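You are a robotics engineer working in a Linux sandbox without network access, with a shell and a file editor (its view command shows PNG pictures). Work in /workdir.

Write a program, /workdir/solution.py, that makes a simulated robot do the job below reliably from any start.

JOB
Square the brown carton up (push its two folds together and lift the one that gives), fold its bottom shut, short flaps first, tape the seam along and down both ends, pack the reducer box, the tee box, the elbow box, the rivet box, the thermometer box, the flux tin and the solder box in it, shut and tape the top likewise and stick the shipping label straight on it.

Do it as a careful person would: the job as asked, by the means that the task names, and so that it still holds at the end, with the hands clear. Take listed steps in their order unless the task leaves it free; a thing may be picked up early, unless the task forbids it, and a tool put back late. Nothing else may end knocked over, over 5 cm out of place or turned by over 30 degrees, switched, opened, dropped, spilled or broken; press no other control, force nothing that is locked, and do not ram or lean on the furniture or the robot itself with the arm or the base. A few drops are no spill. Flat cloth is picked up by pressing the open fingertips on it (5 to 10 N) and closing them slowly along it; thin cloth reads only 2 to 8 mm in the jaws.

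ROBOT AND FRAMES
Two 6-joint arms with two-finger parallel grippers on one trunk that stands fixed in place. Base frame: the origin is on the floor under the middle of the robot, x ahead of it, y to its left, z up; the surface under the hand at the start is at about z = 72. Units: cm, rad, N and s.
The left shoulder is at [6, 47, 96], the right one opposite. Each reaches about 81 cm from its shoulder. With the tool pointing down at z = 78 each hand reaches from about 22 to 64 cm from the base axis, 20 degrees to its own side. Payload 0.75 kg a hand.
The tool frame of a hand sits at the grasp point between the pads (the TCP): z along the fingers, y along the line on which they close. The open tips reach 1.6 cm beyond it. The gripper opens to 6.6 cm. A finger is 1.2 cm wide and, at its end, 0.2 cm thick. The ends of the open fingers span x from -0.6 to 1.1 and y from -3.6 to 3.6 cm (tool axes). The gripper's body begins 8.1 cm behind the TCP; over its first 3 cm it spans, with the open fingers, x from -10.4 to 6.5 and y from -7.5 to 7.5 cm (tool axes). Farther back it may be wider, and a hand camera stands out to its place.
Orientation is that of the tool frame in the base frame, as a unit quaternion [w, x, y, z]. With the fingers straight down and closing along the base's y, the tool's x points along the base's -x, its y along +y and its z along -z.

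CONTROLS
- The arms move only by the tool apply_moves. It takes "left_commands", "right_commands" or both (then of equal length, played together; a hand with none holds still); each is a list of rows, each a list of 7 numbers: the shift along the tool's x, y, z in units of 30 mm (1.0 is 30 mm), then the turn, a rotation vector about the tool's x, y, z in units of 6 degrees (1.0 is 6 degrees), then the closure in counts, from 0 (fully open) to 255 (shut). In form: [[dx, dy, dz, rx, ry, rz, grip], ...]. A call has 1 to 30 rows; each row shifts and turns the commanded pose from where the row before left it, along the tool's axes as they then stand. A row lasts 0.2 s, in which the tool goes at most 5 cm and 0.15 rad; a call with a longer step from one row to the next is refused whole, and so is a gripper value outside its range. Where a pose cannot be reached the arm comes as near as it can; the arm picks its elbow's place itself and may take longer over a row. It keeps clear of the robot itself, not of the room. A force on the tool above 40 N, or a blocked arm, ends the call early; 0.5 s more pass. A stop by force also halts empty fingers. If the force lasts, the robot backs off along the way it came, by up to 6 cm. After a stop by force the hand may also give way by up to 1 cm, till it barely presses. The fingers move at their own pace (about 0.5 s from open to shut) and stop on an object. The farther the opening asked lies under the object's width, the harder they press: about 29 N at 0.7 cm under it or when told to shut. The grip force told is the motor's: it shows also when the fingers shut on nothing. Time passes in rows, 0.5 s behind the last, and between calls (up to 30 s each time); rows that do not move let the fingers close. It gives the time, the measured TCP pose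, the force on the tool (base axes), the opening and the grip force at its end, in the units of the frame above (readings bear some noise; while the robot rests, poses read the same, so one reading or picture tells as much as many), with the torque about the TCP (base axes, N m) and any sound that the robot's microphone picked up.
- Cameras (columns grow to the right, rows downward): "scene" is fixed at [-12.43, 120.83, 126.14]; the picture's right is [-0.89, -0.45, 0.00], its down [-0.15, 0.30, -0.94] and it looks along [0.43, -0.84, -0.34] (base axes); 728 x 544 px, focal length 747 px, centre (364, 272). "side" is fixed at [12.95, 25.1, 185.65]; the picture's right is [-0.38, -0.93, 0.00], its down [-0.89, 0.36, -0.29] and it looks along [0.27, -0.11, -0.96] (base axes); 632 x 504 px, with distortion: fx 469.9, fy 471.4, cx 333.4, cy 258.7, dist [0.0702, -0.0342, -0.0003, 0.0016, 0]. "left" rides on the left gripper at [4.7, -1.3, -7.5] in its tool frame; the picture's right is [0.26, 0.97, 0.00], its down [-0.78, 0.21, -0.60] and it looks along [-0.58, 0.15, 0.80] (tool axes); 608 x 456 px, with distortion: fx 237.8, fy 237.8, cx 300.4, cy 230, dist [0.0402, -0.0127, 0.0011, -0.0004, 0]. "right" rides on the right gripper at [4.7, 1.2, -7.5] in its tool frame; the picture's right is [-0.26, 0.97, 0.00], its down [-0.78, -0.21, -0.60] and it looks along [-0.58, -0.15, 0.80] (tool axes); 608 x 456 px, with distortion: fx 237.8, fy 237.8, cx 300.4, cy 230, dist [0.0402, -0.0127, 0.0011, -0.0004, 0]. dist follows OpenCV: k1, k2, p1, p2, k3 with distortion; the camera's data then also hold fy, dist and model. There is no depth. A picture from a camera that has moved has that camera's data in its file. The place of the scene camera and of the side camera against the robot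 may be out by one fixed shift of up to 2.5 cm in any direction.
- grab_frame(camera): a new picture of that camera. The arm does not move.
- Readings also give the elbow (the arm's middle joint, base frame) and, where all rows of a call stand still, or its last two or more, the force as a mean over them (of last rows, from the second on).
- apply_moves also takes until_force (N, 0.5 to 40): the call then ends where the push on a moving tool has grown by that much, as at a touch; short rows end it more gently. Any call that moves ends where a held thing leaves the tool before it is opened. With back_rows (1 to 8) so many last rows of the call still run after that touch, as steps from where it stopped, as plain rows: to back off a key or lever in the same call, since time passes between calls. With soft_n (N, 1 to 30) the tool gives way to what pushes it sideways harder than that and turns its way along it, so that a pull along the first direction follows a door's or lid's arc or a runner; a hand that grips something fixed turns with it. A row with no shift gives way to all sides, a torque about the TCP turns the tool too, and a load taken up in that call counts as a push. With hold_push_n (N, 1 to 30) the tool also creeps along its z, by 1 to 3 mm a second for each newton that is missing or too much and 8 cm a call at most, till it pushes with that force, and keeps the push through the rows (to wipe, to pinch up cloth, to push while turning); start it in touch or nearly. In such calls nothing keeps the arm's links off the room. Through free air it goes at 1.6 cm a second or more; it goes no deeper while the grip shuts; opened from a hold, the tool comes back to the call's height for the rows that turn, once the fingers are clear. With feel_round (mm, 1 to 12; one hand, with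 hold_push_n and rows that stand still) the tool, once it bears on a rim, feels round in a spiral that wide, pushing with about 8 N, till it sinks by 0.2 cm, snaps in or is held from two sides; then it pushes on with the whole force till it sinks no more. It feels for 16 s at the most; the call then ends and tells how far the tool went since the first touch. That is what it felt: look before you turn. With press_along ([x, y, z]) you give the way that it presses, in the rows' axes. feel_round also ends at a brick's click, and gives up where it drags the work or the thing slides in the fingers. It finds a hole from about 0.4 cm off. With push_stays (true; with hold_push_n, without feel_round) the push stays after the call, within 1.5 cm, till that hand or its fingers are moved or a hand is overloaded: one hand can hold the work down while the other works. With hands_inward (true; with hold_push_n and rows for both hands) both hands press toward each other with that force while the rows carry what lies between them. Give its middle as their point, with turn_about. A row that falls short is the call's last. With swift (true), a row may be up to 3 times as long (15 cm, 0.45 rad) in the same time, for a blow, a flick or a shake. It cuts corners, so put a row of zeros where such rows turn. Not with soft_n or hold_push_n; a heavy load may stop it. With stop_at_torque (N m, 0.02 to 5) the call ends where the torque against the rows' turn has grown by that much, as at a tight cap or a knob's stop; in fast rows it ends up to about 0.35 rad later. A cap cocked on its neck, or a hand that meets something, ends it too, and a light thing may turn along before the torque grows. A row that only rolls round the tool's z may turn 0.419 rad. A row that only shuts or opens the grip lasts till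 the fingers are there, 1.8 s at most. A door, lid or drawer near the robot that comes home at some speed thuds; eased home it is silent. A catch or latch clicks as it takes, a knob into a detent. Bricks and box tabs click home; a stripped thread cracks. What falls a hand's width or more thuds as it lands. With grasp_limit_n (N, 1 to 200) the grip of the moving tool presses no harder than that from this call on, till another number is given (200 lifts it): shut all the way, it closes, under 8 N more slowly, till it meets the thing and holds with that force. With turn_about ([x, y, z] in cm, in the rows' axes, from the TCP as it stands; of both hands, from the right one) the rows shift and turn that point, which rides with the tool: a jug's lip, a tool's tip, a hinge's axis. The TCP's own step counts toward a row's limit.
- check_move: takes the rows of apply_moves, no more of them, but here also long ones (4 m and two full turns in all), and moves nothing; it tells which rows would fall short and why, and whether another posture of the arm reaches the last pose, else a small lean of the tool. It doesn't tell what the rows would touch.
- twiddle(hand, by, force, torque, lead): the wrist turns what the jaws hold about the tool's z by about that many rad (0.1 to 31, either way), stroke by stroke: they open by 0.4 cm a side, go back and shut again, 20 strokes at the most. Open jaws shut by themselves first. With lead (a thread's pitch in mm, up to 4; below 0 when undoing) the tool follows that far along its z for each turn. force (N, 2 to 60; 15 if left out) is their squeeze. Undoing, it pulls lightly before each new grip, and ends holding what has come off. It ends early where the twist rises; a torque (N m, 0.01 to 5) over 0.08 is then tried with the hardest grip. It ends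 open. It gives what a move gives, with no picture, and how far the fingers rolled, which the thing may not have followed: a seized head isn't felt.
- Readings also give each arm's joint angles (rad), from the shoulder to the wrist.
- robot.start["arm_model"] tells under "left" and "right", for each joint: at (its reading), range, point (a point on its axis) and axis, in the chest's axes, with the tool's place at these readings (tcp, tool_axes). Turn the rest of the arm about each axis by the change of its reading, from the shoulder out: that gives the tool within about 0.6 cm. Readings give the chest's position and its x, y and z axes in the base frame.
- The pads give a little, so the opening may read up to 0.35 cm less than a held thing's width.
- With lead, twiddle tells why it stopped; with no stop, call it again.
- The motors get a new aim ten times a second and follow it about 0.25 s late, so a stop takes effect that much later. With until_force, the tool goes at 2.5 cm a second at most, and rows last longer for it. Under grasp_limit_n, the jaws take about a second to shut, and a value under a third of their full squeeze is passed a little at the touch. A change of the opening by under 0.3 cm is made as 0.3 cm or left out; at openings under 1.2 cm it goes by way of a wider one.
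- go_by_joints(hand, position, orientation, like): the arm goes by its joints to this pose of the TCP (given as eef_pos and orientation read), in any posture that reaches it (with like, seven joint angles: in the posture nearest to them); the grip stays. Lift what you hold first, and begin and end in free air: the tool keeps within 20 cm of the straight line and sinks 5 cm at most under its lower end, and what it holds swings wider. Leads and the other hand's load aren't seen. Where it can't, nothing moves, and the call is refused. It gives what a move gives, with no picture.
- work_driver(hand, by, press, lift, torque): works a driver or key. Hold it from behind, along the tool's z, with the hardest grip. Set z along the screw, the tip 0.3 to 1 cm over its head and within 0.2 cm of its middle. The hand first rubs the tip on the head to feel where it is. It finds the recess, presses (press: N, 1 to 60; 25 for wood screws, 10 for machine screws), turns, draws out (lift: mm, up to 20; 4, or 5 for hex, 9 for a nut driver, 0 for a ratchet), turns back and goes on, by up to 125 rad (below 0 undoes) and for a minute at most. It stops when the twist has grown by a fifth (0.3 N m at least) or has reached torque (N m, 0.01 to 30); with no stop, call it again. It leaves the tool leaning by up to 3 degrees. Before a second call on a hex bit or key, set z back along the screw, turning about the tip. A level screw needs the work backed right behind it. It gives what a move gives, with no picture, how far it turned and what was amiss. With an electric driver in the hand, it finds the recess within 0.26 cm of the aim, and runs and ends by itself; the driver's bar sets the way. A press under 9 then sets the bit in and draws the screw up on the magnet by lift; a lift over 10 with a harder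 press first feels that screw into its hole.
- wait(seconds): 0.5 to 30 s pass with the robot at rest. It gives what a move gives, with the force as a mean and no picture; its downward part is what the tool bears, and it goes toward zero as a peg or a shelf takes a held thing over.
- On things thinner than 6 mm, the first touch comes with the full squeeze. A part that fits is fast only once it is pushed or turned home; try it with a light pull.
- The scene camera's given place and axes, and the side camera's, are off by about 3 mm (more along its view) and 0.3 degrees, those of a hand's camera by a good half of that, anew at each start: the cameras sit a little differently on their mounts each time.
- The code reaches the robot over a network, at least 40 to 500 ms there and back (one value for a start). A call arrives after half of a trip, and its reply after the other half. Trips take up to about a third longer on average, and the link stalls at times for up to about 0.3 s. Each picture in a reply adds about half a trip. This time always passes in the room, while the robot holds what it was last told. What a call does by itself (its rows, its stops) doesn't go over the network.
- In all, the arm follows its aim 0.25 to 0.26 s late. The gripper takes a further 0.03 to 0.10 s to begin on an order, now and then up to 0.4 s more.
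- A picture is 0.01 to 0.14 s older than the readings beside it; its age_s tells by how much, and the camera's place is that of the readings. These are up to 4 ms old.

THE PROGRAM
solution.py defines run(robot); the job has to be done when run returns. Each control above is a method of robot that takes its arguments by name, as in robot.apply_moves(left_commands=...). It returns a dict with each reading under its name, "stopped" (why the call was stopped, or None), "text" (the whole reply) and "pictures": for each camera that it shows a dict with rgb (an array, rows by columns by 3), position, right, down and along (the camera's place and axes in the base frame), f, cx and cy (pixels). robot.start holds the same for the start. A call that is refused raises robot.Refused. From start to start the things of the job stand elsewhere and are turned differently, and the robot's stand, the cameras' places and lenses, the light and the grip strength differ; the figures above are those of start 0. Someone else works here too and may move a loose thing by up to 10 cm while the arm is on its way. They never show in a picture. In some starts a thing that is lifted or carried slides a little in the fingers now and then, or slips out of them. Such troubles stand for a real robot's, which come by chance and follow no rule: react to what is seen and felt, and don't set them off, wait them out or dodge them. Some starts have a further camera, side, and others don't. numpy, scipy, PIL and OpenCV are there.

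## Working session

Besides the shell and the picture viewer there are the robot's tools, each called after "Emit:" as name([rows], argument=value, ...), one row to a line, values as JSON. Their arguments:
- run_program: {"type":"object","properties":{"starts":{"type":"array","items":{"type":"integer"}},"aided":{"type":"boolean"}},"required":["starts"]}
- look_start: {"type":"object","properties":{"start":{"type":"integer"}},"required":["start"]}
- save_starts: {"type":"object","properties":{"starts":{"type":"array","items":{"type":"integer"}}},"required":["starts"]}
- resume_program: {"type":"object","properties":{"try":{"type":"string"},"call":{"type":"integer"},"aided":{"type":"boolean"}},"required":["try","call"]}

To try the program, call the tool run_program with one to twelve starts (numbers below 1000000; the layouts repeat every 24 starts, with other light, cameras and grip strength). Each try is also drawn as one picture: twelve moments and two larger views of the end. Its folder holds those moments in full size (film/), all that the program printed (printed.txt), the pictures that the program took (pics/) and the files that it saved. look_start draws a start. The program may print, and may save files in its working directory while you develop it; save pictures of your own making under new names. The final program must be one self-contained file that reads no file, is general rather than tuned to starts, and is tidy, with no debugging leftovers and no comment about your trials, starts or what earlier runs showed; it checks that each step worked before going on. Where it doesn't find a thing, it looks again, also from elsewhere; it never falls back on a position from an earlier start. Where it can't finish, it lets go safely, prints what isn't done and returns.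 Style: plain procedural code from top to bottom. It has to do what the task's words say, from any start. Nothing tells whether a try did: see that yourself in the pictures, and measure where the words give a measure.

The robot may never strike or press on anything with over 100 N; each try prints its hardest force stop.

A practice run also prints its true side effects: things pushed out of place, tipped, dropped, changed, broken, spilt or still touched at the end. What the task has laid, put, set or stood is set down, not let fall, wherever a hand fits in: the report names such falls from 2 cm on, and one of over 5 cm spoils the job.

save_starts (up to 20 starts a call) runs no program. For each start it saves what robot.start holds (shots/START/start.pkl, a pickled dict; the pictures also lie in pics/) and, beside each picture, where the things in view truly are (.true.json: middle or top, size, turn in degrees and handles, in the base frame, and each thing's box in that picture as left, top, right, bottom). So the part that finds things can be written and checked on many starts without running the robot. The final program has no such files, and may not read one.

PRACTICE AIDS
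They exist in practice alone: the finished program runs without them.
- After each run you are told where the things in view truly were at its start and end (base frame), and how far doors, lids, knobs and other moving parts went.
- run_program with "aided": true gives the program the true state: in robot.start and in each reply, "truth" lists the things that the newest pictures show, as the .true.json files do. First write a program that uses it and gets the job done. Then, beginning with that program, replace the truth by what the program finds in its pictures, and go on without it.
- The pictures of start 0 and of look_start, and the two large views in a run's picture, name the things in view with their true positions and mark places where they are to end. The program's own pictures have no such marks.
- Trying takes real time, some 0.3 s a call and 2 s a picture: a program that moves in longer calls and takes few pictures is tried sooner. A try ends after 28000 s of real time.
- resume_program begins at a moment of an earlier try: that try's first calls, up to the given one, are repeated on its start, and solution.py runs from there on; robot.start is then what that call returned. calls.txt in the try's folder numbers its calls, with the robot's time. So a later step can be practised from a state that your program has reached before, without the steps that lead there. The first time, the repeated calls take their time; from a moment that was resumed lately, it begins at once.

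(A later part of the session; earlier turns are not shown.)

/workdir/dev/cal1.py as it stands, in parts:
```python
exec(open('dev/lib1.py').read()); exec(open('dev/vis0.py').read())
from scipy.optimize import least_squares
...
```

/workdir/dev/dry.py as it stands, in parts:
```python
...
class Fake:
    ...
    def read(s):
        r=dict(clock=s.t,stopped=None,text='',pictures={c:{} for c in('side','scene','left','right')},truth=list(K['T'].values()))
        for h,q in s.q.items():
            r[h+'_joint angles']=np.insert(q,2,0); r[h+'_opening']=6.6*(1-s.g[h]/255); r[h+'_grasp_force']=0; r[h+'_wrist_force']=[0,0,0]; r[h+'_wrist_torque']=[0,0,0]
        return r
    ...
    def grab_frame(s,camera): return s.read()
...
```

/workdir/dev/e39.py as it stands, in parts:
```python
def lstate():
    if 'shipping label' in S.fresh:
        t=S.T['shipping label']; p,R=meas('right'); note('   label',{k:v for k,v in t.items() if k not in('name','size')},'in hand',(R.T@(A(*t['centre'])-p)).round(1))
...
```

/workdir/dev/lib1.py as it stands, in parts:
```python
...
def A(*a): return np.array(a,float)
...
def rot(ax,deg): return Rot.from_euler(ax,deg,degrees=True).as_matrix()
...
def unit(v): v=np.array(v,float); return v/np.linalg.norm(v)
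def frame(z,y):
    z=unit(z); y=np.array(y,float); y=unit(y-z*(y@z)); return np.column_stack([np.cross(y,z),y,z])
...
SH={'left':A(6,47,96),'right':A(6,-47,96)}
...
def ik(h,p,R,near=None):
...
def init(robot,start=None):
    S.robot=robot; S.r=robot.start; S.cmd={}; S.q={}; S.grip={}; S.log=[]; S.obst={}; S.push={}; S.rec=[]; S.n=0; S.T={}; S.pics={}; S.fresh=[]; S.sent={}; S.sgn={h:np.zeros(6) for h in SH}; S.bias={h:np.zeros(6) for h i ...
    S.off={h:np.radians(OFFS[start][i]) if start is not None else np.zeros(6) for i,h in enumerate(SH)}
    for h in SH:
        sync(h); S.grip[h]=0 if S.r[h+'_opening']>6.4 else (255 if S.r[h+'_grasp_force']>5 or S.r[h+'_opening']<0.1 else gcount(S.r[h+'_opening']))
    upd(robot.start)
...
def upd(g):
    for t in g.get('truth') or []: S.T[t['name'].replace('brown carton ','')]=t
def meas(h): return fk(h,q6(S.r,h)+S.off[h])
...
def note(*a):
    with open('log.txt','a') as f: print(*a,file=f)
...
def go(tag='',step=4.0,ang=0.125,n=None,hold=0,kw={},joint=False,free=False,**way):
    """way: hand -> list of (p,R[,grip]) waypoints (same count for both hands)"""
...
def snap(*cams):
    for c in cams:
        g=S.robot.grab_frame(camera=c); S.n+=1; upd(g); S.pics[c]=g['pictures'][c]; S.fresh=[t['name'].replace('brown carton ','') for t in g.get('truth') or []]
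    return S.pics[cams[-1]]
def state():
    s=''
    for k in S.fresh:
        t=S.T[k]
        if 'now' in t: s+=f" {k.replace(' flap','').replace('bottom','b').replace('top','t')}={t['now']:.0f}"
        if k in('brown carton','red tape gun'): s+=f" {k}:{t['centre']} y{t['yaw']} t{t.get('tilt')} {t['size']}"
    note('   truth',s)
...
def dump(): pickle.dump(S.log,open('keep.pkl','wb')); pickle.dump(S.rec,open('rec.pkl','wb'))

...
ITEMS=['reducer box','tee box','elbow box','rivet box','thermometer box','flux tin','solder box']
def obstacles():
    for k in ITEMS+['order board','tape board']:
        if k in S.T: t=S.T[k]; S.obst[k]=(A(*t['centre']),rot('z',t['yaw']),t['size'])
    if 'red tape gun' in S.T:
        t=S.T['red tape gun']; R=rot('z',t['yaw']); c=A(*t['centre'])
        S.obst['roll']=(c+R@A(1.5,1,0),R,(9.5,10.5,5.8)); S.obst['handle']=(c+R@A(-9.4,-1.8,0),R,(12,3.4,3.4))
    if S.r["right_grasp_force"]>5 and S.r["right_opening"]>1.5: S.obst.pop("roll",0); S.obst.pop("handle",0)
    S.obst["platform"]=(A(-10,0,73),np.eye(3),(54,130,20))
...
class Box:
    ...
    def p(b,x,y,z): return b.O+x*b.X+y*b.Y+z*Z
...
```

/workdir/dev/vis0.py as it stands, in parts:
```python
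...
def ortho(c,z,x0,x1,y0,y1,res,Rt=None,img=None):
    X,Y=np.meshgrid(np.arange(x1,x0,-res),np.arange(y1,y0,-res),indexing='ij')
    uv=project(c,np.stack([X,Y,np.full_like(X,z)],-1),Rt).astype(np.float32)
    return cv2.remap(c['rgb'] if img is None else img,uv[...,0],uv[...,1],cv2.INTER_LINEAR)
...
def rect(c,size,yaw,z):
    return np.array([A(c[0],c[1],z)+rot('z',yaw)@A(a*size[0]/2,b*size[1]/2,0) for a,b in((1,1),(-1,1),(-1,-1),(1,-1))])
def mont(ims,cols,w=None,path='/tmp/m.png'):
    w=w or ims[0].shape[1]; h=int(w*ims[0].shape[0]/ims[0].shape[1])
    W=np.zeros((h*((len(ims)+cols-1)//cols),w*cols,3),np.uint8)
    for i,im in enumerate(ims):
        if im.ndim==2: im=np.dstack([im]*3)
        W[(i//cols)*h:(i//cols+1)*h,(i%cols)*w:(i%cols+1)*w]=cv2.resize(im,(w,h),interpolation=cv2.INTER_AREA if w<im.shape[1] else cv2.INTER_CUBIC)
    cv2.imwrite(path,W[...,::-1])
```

View /tmp/m.png

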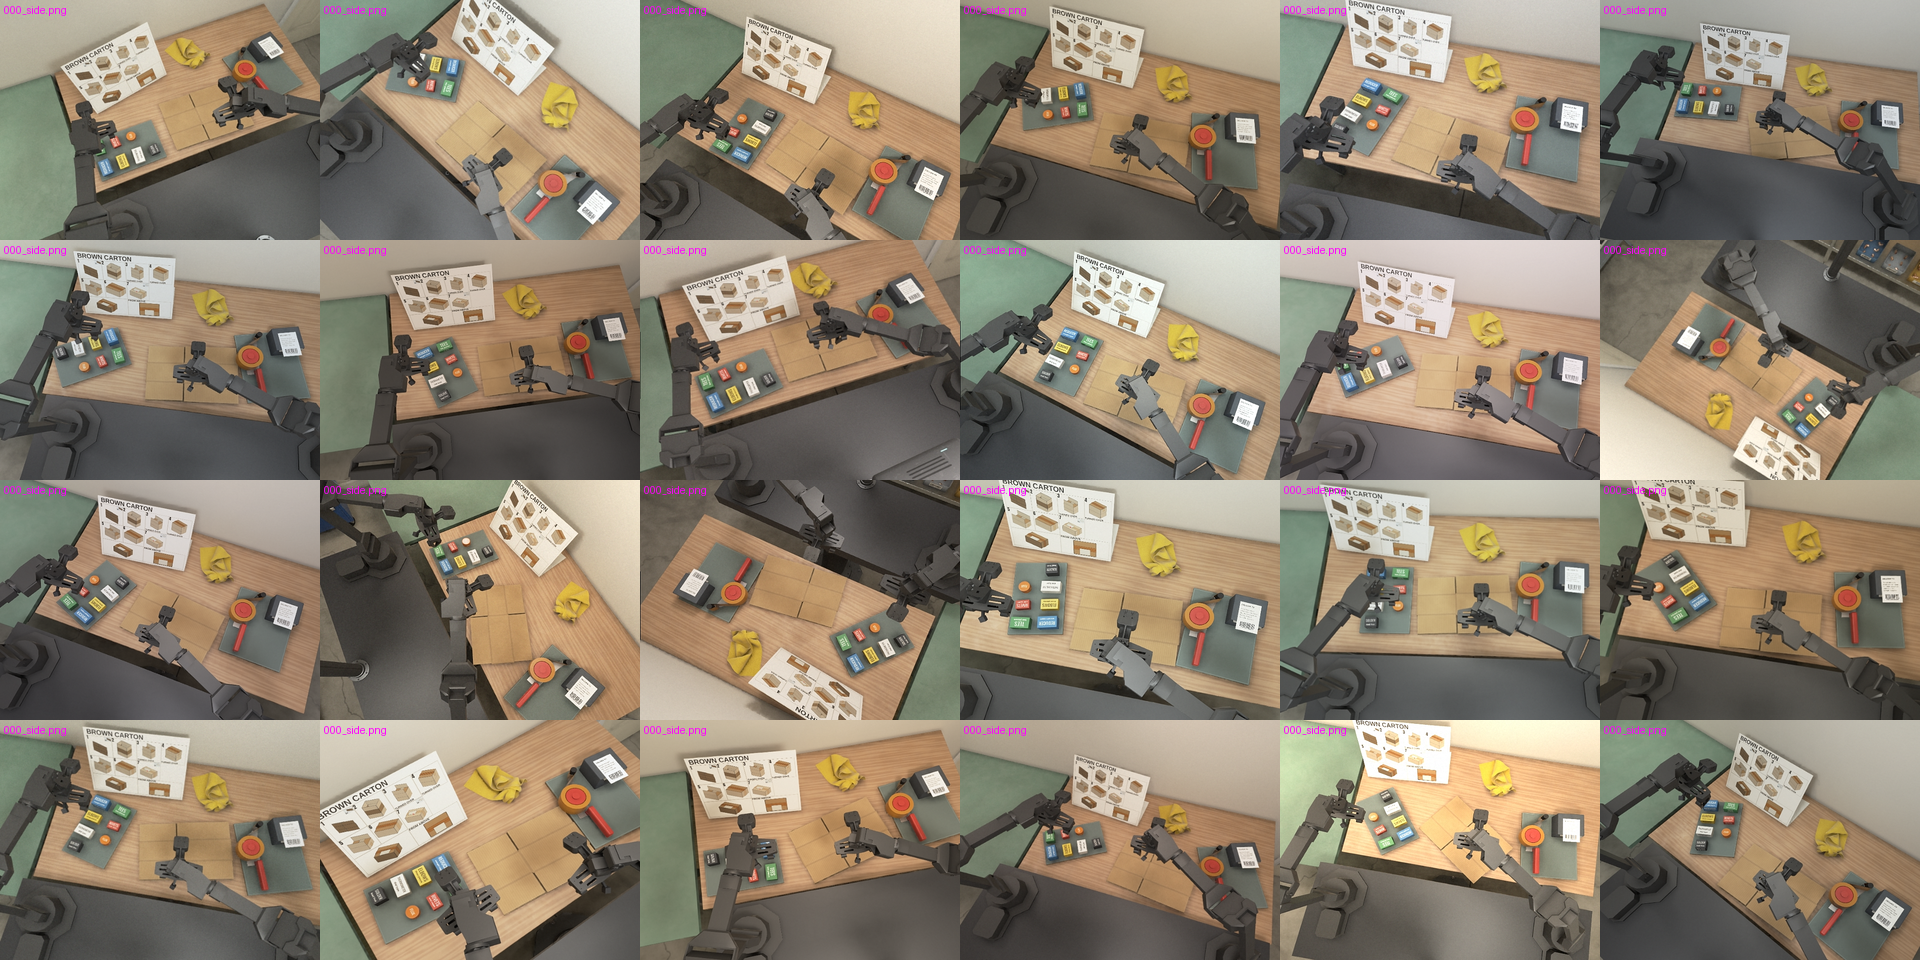

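```bash
cd /workdir; cat > dev/map.py <<'EOF'
exec(open('dev/lib1.py').read()); exec(open('dev/vis0.py').read())
import json,glob
def truth(n):
    T={}
    for f in sorted(glob.glob(f'shots/{n}/pics/*.true.json')):
        J=json.load(open(f)); J=J if isinstance(J,list) else J.get('things',J)
        for t in J: T[t['name']]=t
    return T
ims=[]; ALL={}
for n in range(24):
    st=pickle.load(open(f'shots/{n}/start.pkl','rb')); c=st['pictures']['side']; T=truth(n); ALL[n]=T
    im=ortho(c,72,14,80,-66,66,0.28).copy()
    px=lambda p:(int((66-p[1])/0.28),int((80-p[0])/0.28))
    def poly(P,col): cv2.polylines(im,[np.array([px(p) for p in P])],True,col,1,cv2.LINE_AA)
    for k in ITEMS+['order board','tape board','red tape gun']:
        if k in T: poly(rect(T[k]['centre'],T[k]['size'],T[k]['yaw'],0),(255,255,255))
    for az,col in((90,(0,0,255)),(150,(255,0,255))): poly(rect((39,2),(24.7,17.7),az,0),col)
    cv2.putText(im,str(n),(3,15),0,0.6,(255,255,0),2); ims.append(im)
    C=T['brown carton']; ex=rot('z',C['yaw'])@A(1,0,0); o=T.get('order board'); g=T.get('red tape gun'); l=T.get('shipping label')
    it=np.array([T[k]['centre'] for k in ITEMS if k in T])
    print(n,'carton',(A(*C['centre'])+8.5*ex)[:2].round(0),C['yaw'],'order',o and (o['centre'][:2],o['yaw']),'gun',g and (g['centre'][:2],g['yaw']),'items x',it[:,0].min(),it[:,0].max(),'y',it[:,1].min(),it[:,1].max(),len(it),'L',st['left_eef_pos'][2],st['right_eef_pos'][2],C['centre'][2])
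pickle.dump(ALL,open('dev/layouts.pkl','wb'))
mont(ims,4)
EOF
python3 dev/map.py
```

```text
0 carton [42. -6.] -92.0 order ([38.7, 36.6], 0.0) gun None items x 33.5 44.0 y 24.9 48.3 7 L 99.6 106.96 72.2
1 carton [38.  6.] -90.0 order ([44.6, 51.5], -148.0) gun None items x 38.1 55.2 y 38.8 64.2 7 L 99.16 94.05 72.2
2 carton [49.  8.] -95.0 order ([46.4, 44.0], 92.0) gun None items x 34.5 58.3 y 38.4 49.3 7 L 104.55 97.97 72.2
3 carton [38.  3.] -84.0 order None gun None items x 39.6 55.9 y 34.1 59.7 7 L 103.72 93.97 72.2
4 carton [45. 10.] -100.0 order None gun None items x 42.9 65.5 y 39.0 55.2 7 L 106.38 93.98 72.2
5 carton [35. -5.] -74.0 order None gun None items x 39.8 51.6 y 27.4 51.7 7 L 100.46 93.97 72.2
6 carton [38.  4.] -85.0 order None gun None items x 33.6 50.2 y 37.9 63.4 7 L 103.73 93.96 72.2
7 carton [38.  0.] -90.0 order ([40.9, 38.0], -73.0) gun None items x 28.2 53.6 y 31.9 46.5 7 L 98.94 94.01 72.2
8 carton [45. -6.] -90.0 order ([38.8, 34.4], 7.0) gun None items x 32.1 44.5 y 22.1 46.7 7 L 101.98 99.14 72.2
9 carton [40.  1.] -83.0 order None gun None items x 27.9 52.0 y 31.4 43.0 7 L 103.79 96.53 72.2
10 carton [44. 10.] -86.0 order ([45.6, 51.7], 36.0) gun None items x 34.5 52.1 y 39.2 64.3 7 L 102.37 93.99 72.2
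11 carton [45. -5.] -96.0 order None gun None items x 41.4 64.0 y 22.8 38.8 7 L 98.62 97.31 72.2
12 carton [43.  2.] -97.0 order None gun None items x 30.6 52.3 y 31.0 49.4 7 L 102.18 93.98 72.2
13 carton [42. -5.] -112.0 order ([43.5, 38.9], 88.0) gun None items x 31.6 55.0 y 33.2 44.6 7 L 102.35 105.57 72.2
14 carton [41. -4.] -81.0 order ([49.3, 36.5], -128.0) gun None items x 43.0 61.7 y 25.2 47.7 7 L 104.78 101.21 72.2
15 carton [45. -1.] -88.0 order ([50.2, 36.4], 101.0) gun None items x 37.7 62.7 y 29.0 42.3 7 L 98.83 104.29 72.2
16 carton [43.  5.] -87.0 order ([44.0, 38.7], -90.0) gun None items x 32.3 55.8 y 33.4 44.0 7 L 97.35 93.99 72.2
17 carton [35.  6.] -87.0 order None gun None items x 31.0 55.0 y 36.7 55.0 7 L 104.88 93.98 72.2
18 carton [43.  0.] -79.0 order None gun None items x 35.8 58.4 y 31.7 47.8 7 L 103.83 94.03 72.2
19 carton [45.  5.] -96.0 order None gun None items x 49.7 62.7 y 34.0 57.2 7 L 98.29 93.96 72.2
20 carton [40.  5.] -74.0 order None gun None items x 29.7 40.2 y 37.7 61.1 7 L 101.62 93.95 72.2
21 carton [38. -9.] -96.0 order None gun None items x 32.4 49.4 y 23.7 49.1 7 L 105.79 101.84 72.2
22 carton [43. -2.] -126.0 order ([45.2, 39.0], 127.0) gun None items x 32.7 57.7 y 27.8 45.5 7 L 98.59 103.4 72.2
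23 carton [36.  9.] -88.0 order None gun None items x 31.5 56.7 y 43.1 60.4 7 L 106.77 98.59 72.2
```

View /tmp/m.png

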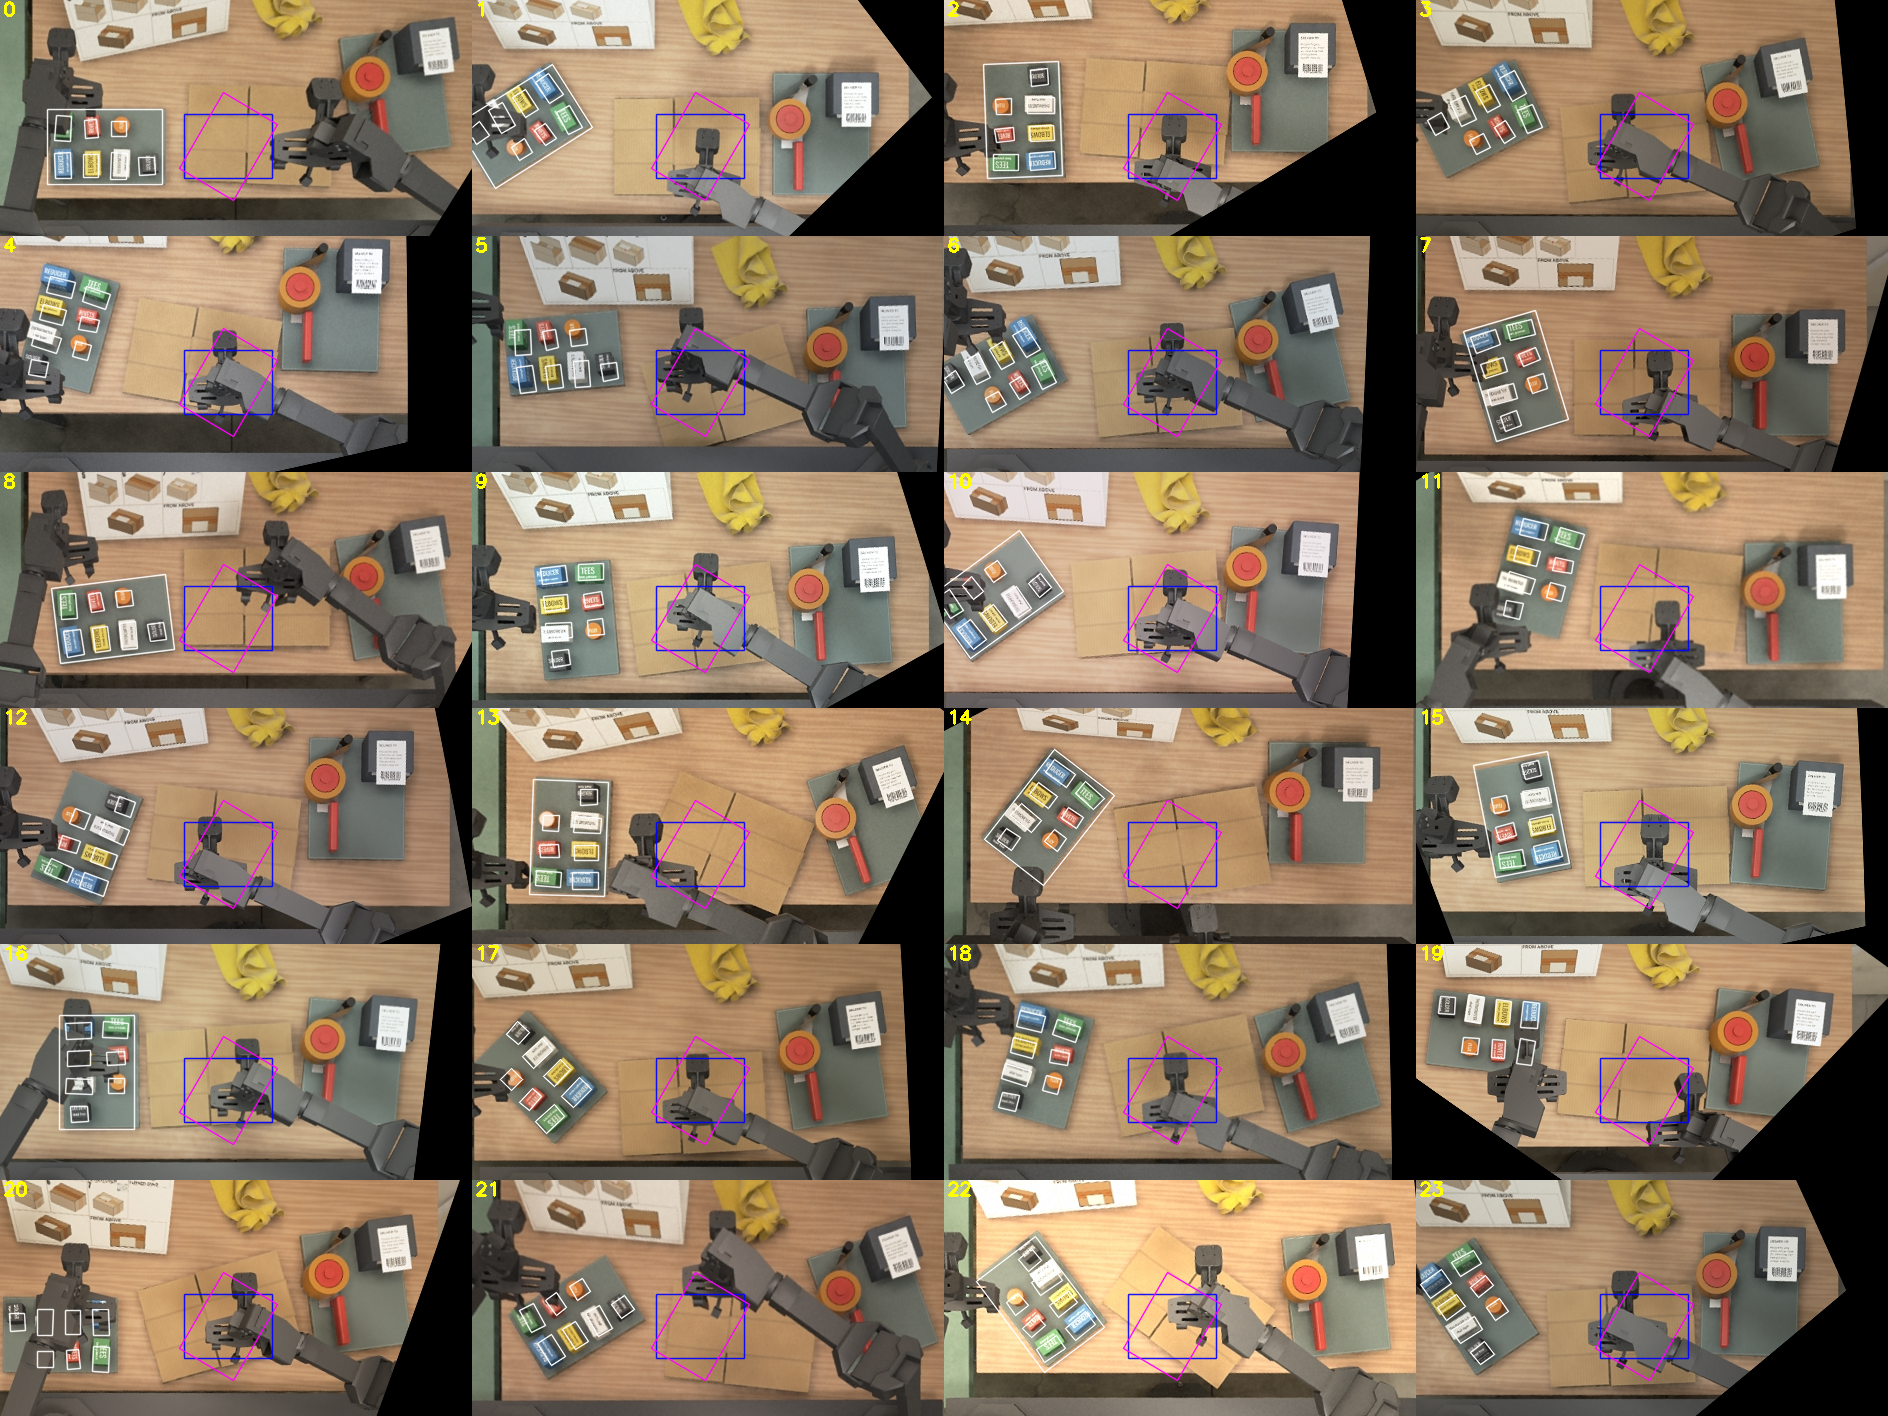

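```bash
cd /workdir; cat > dev/e40.py <<'EOF'
LOOKS=[((38,-14,106),(42,-14),0),((28,-32,102),(44,-18),20),((48,-22,99),(43,-8),60),((33,-16,97),(45,-30),-55),((50,-38,104),(43,-20),-90),((42,-44,100),(46,-40),10)]
def lookpose(h,p,aim,turn):
    s=1 if h=='right' else -1; p=A(*p)*A(1,s,1); z=unit(A(aim[0],aim[1]*s,72)-p-7.5*Z)
    return p,frame(z,rot('z',turn*s)@A(0,1,0))@rot('y',12)
def run(robot):
    init(robot); out=[]
    def shot(c):
        g=robot.grab_frame(camera=c); out.append((c,g['pictures'][c],{k:v for k,v in g.items() if k not in('pictures',)}))
    for i,l in enumerate(LOOKS):
        W={h:lookpose(h,*l) for h in SH}
        q={h:ik(h,*W[h]) for h in SH}; note('   plan',q['right'])
        go('look',joint=q,step=4.5,ang=0.14,**W)
        for h in SH: shot(h)
        if i in(0,5): shot('side')
    shot('scene')
    pickle.dump(out,open('survey.pkl','wb'))
EOF
cat dev/lib1.py dev/e40.py > solution.py;  python3 dev/dry.py 015_start8 dragged
```

```text
plan [0.77 0.43 0.97 0.08 1.82 0.78]
plan [ 0.5  -0.49  2.21  0.15  1.13  0.05]
plan [ 0.43  0.57  1.    0.28  1.7  -0.68]
plan [ 1.    0.25  1.58 -0.3   1.39  2.01]
plan [-0.06  0.4   1.22  0.63  1.72  1.53]
plan [ 0.04  0.08  1.67  0.08  1.48 -0.16]
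time 17
```

```bash
cd /workdir; ls dev; wc -l dev/*.py solution.py
```

```text
cal0.py
cal1.py
crop.py
dry.py
e1.py
e10.py
e11.py
e12.py
e13.py
e14.py
e15.py
e16.py
e17.py
e18.py
e19.py
e2.py
e20.py
e21.py
e22.py
e23.py
e24.py
e25.py
e26.py
e27.py
e28.py
e29.py
e3.py
e30.py
e31.py
e32.py
e33.py
e34.py
e35.py
e36.py
e37.py
e38.py
e39.py
e4.py
e40.py
e5.py
e6.py
e7.py
e8.py
e9.py
guns.pkl
l.sh
last.sh
layouts.pkl
lib0.py
lib1.py
m.sh
map.py
mont.py
v.sh
vis0.py
    58 dev/cal0.py
    93 dev/cal1.py
    10 dev/crop.py
    34 dev/dry.py
    40 dev/e1.py
    23 dev/e10.py
    19 dev/e11.py
    28 dev/e12.py
    21 dev/e13.py
    25 dev/e14.py
    53 dev/e15.py
    56 dev/e16.py
    44 dev/e17.py
    35 dev/e18.py
    26 dev/e19.py
    14 dev/e2.py
    17 dev/e20.py
    16 dev/e21.py
    12 dev/e22.py
    23 dev/e23.py
    16 dev/e24.py
    20 dev/e25.py
    13 dev/e26.py
     7 dev/e27.py
    10 dev/e28.py
    14 dev/e29.py
    15 dev/e3.py
    23 dev/e30.py
     5 dev/e31.py
    82 dev/e32.py
    38 dev/e33.py
    25 dev/e34.py
    41 dev/e35.py
    14 dev/e36.py
    11 dev/e37.py
    21 dev/e38.py
    30 dev/e39.py
    27 dev/e4.py
    16 dev/e40.py
    32 dev/e5.py
    19 dev/e6.py
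    29 dev/e7.py
    18 dev/e8.py
    24 dev/e9.py
    18 dev/lib0.py
   456 dev/lib1.py
    23 dev/map.py
    13 dev/mont.py
    34 dev/vis0.py
   472 solution.py
  2213 total
```

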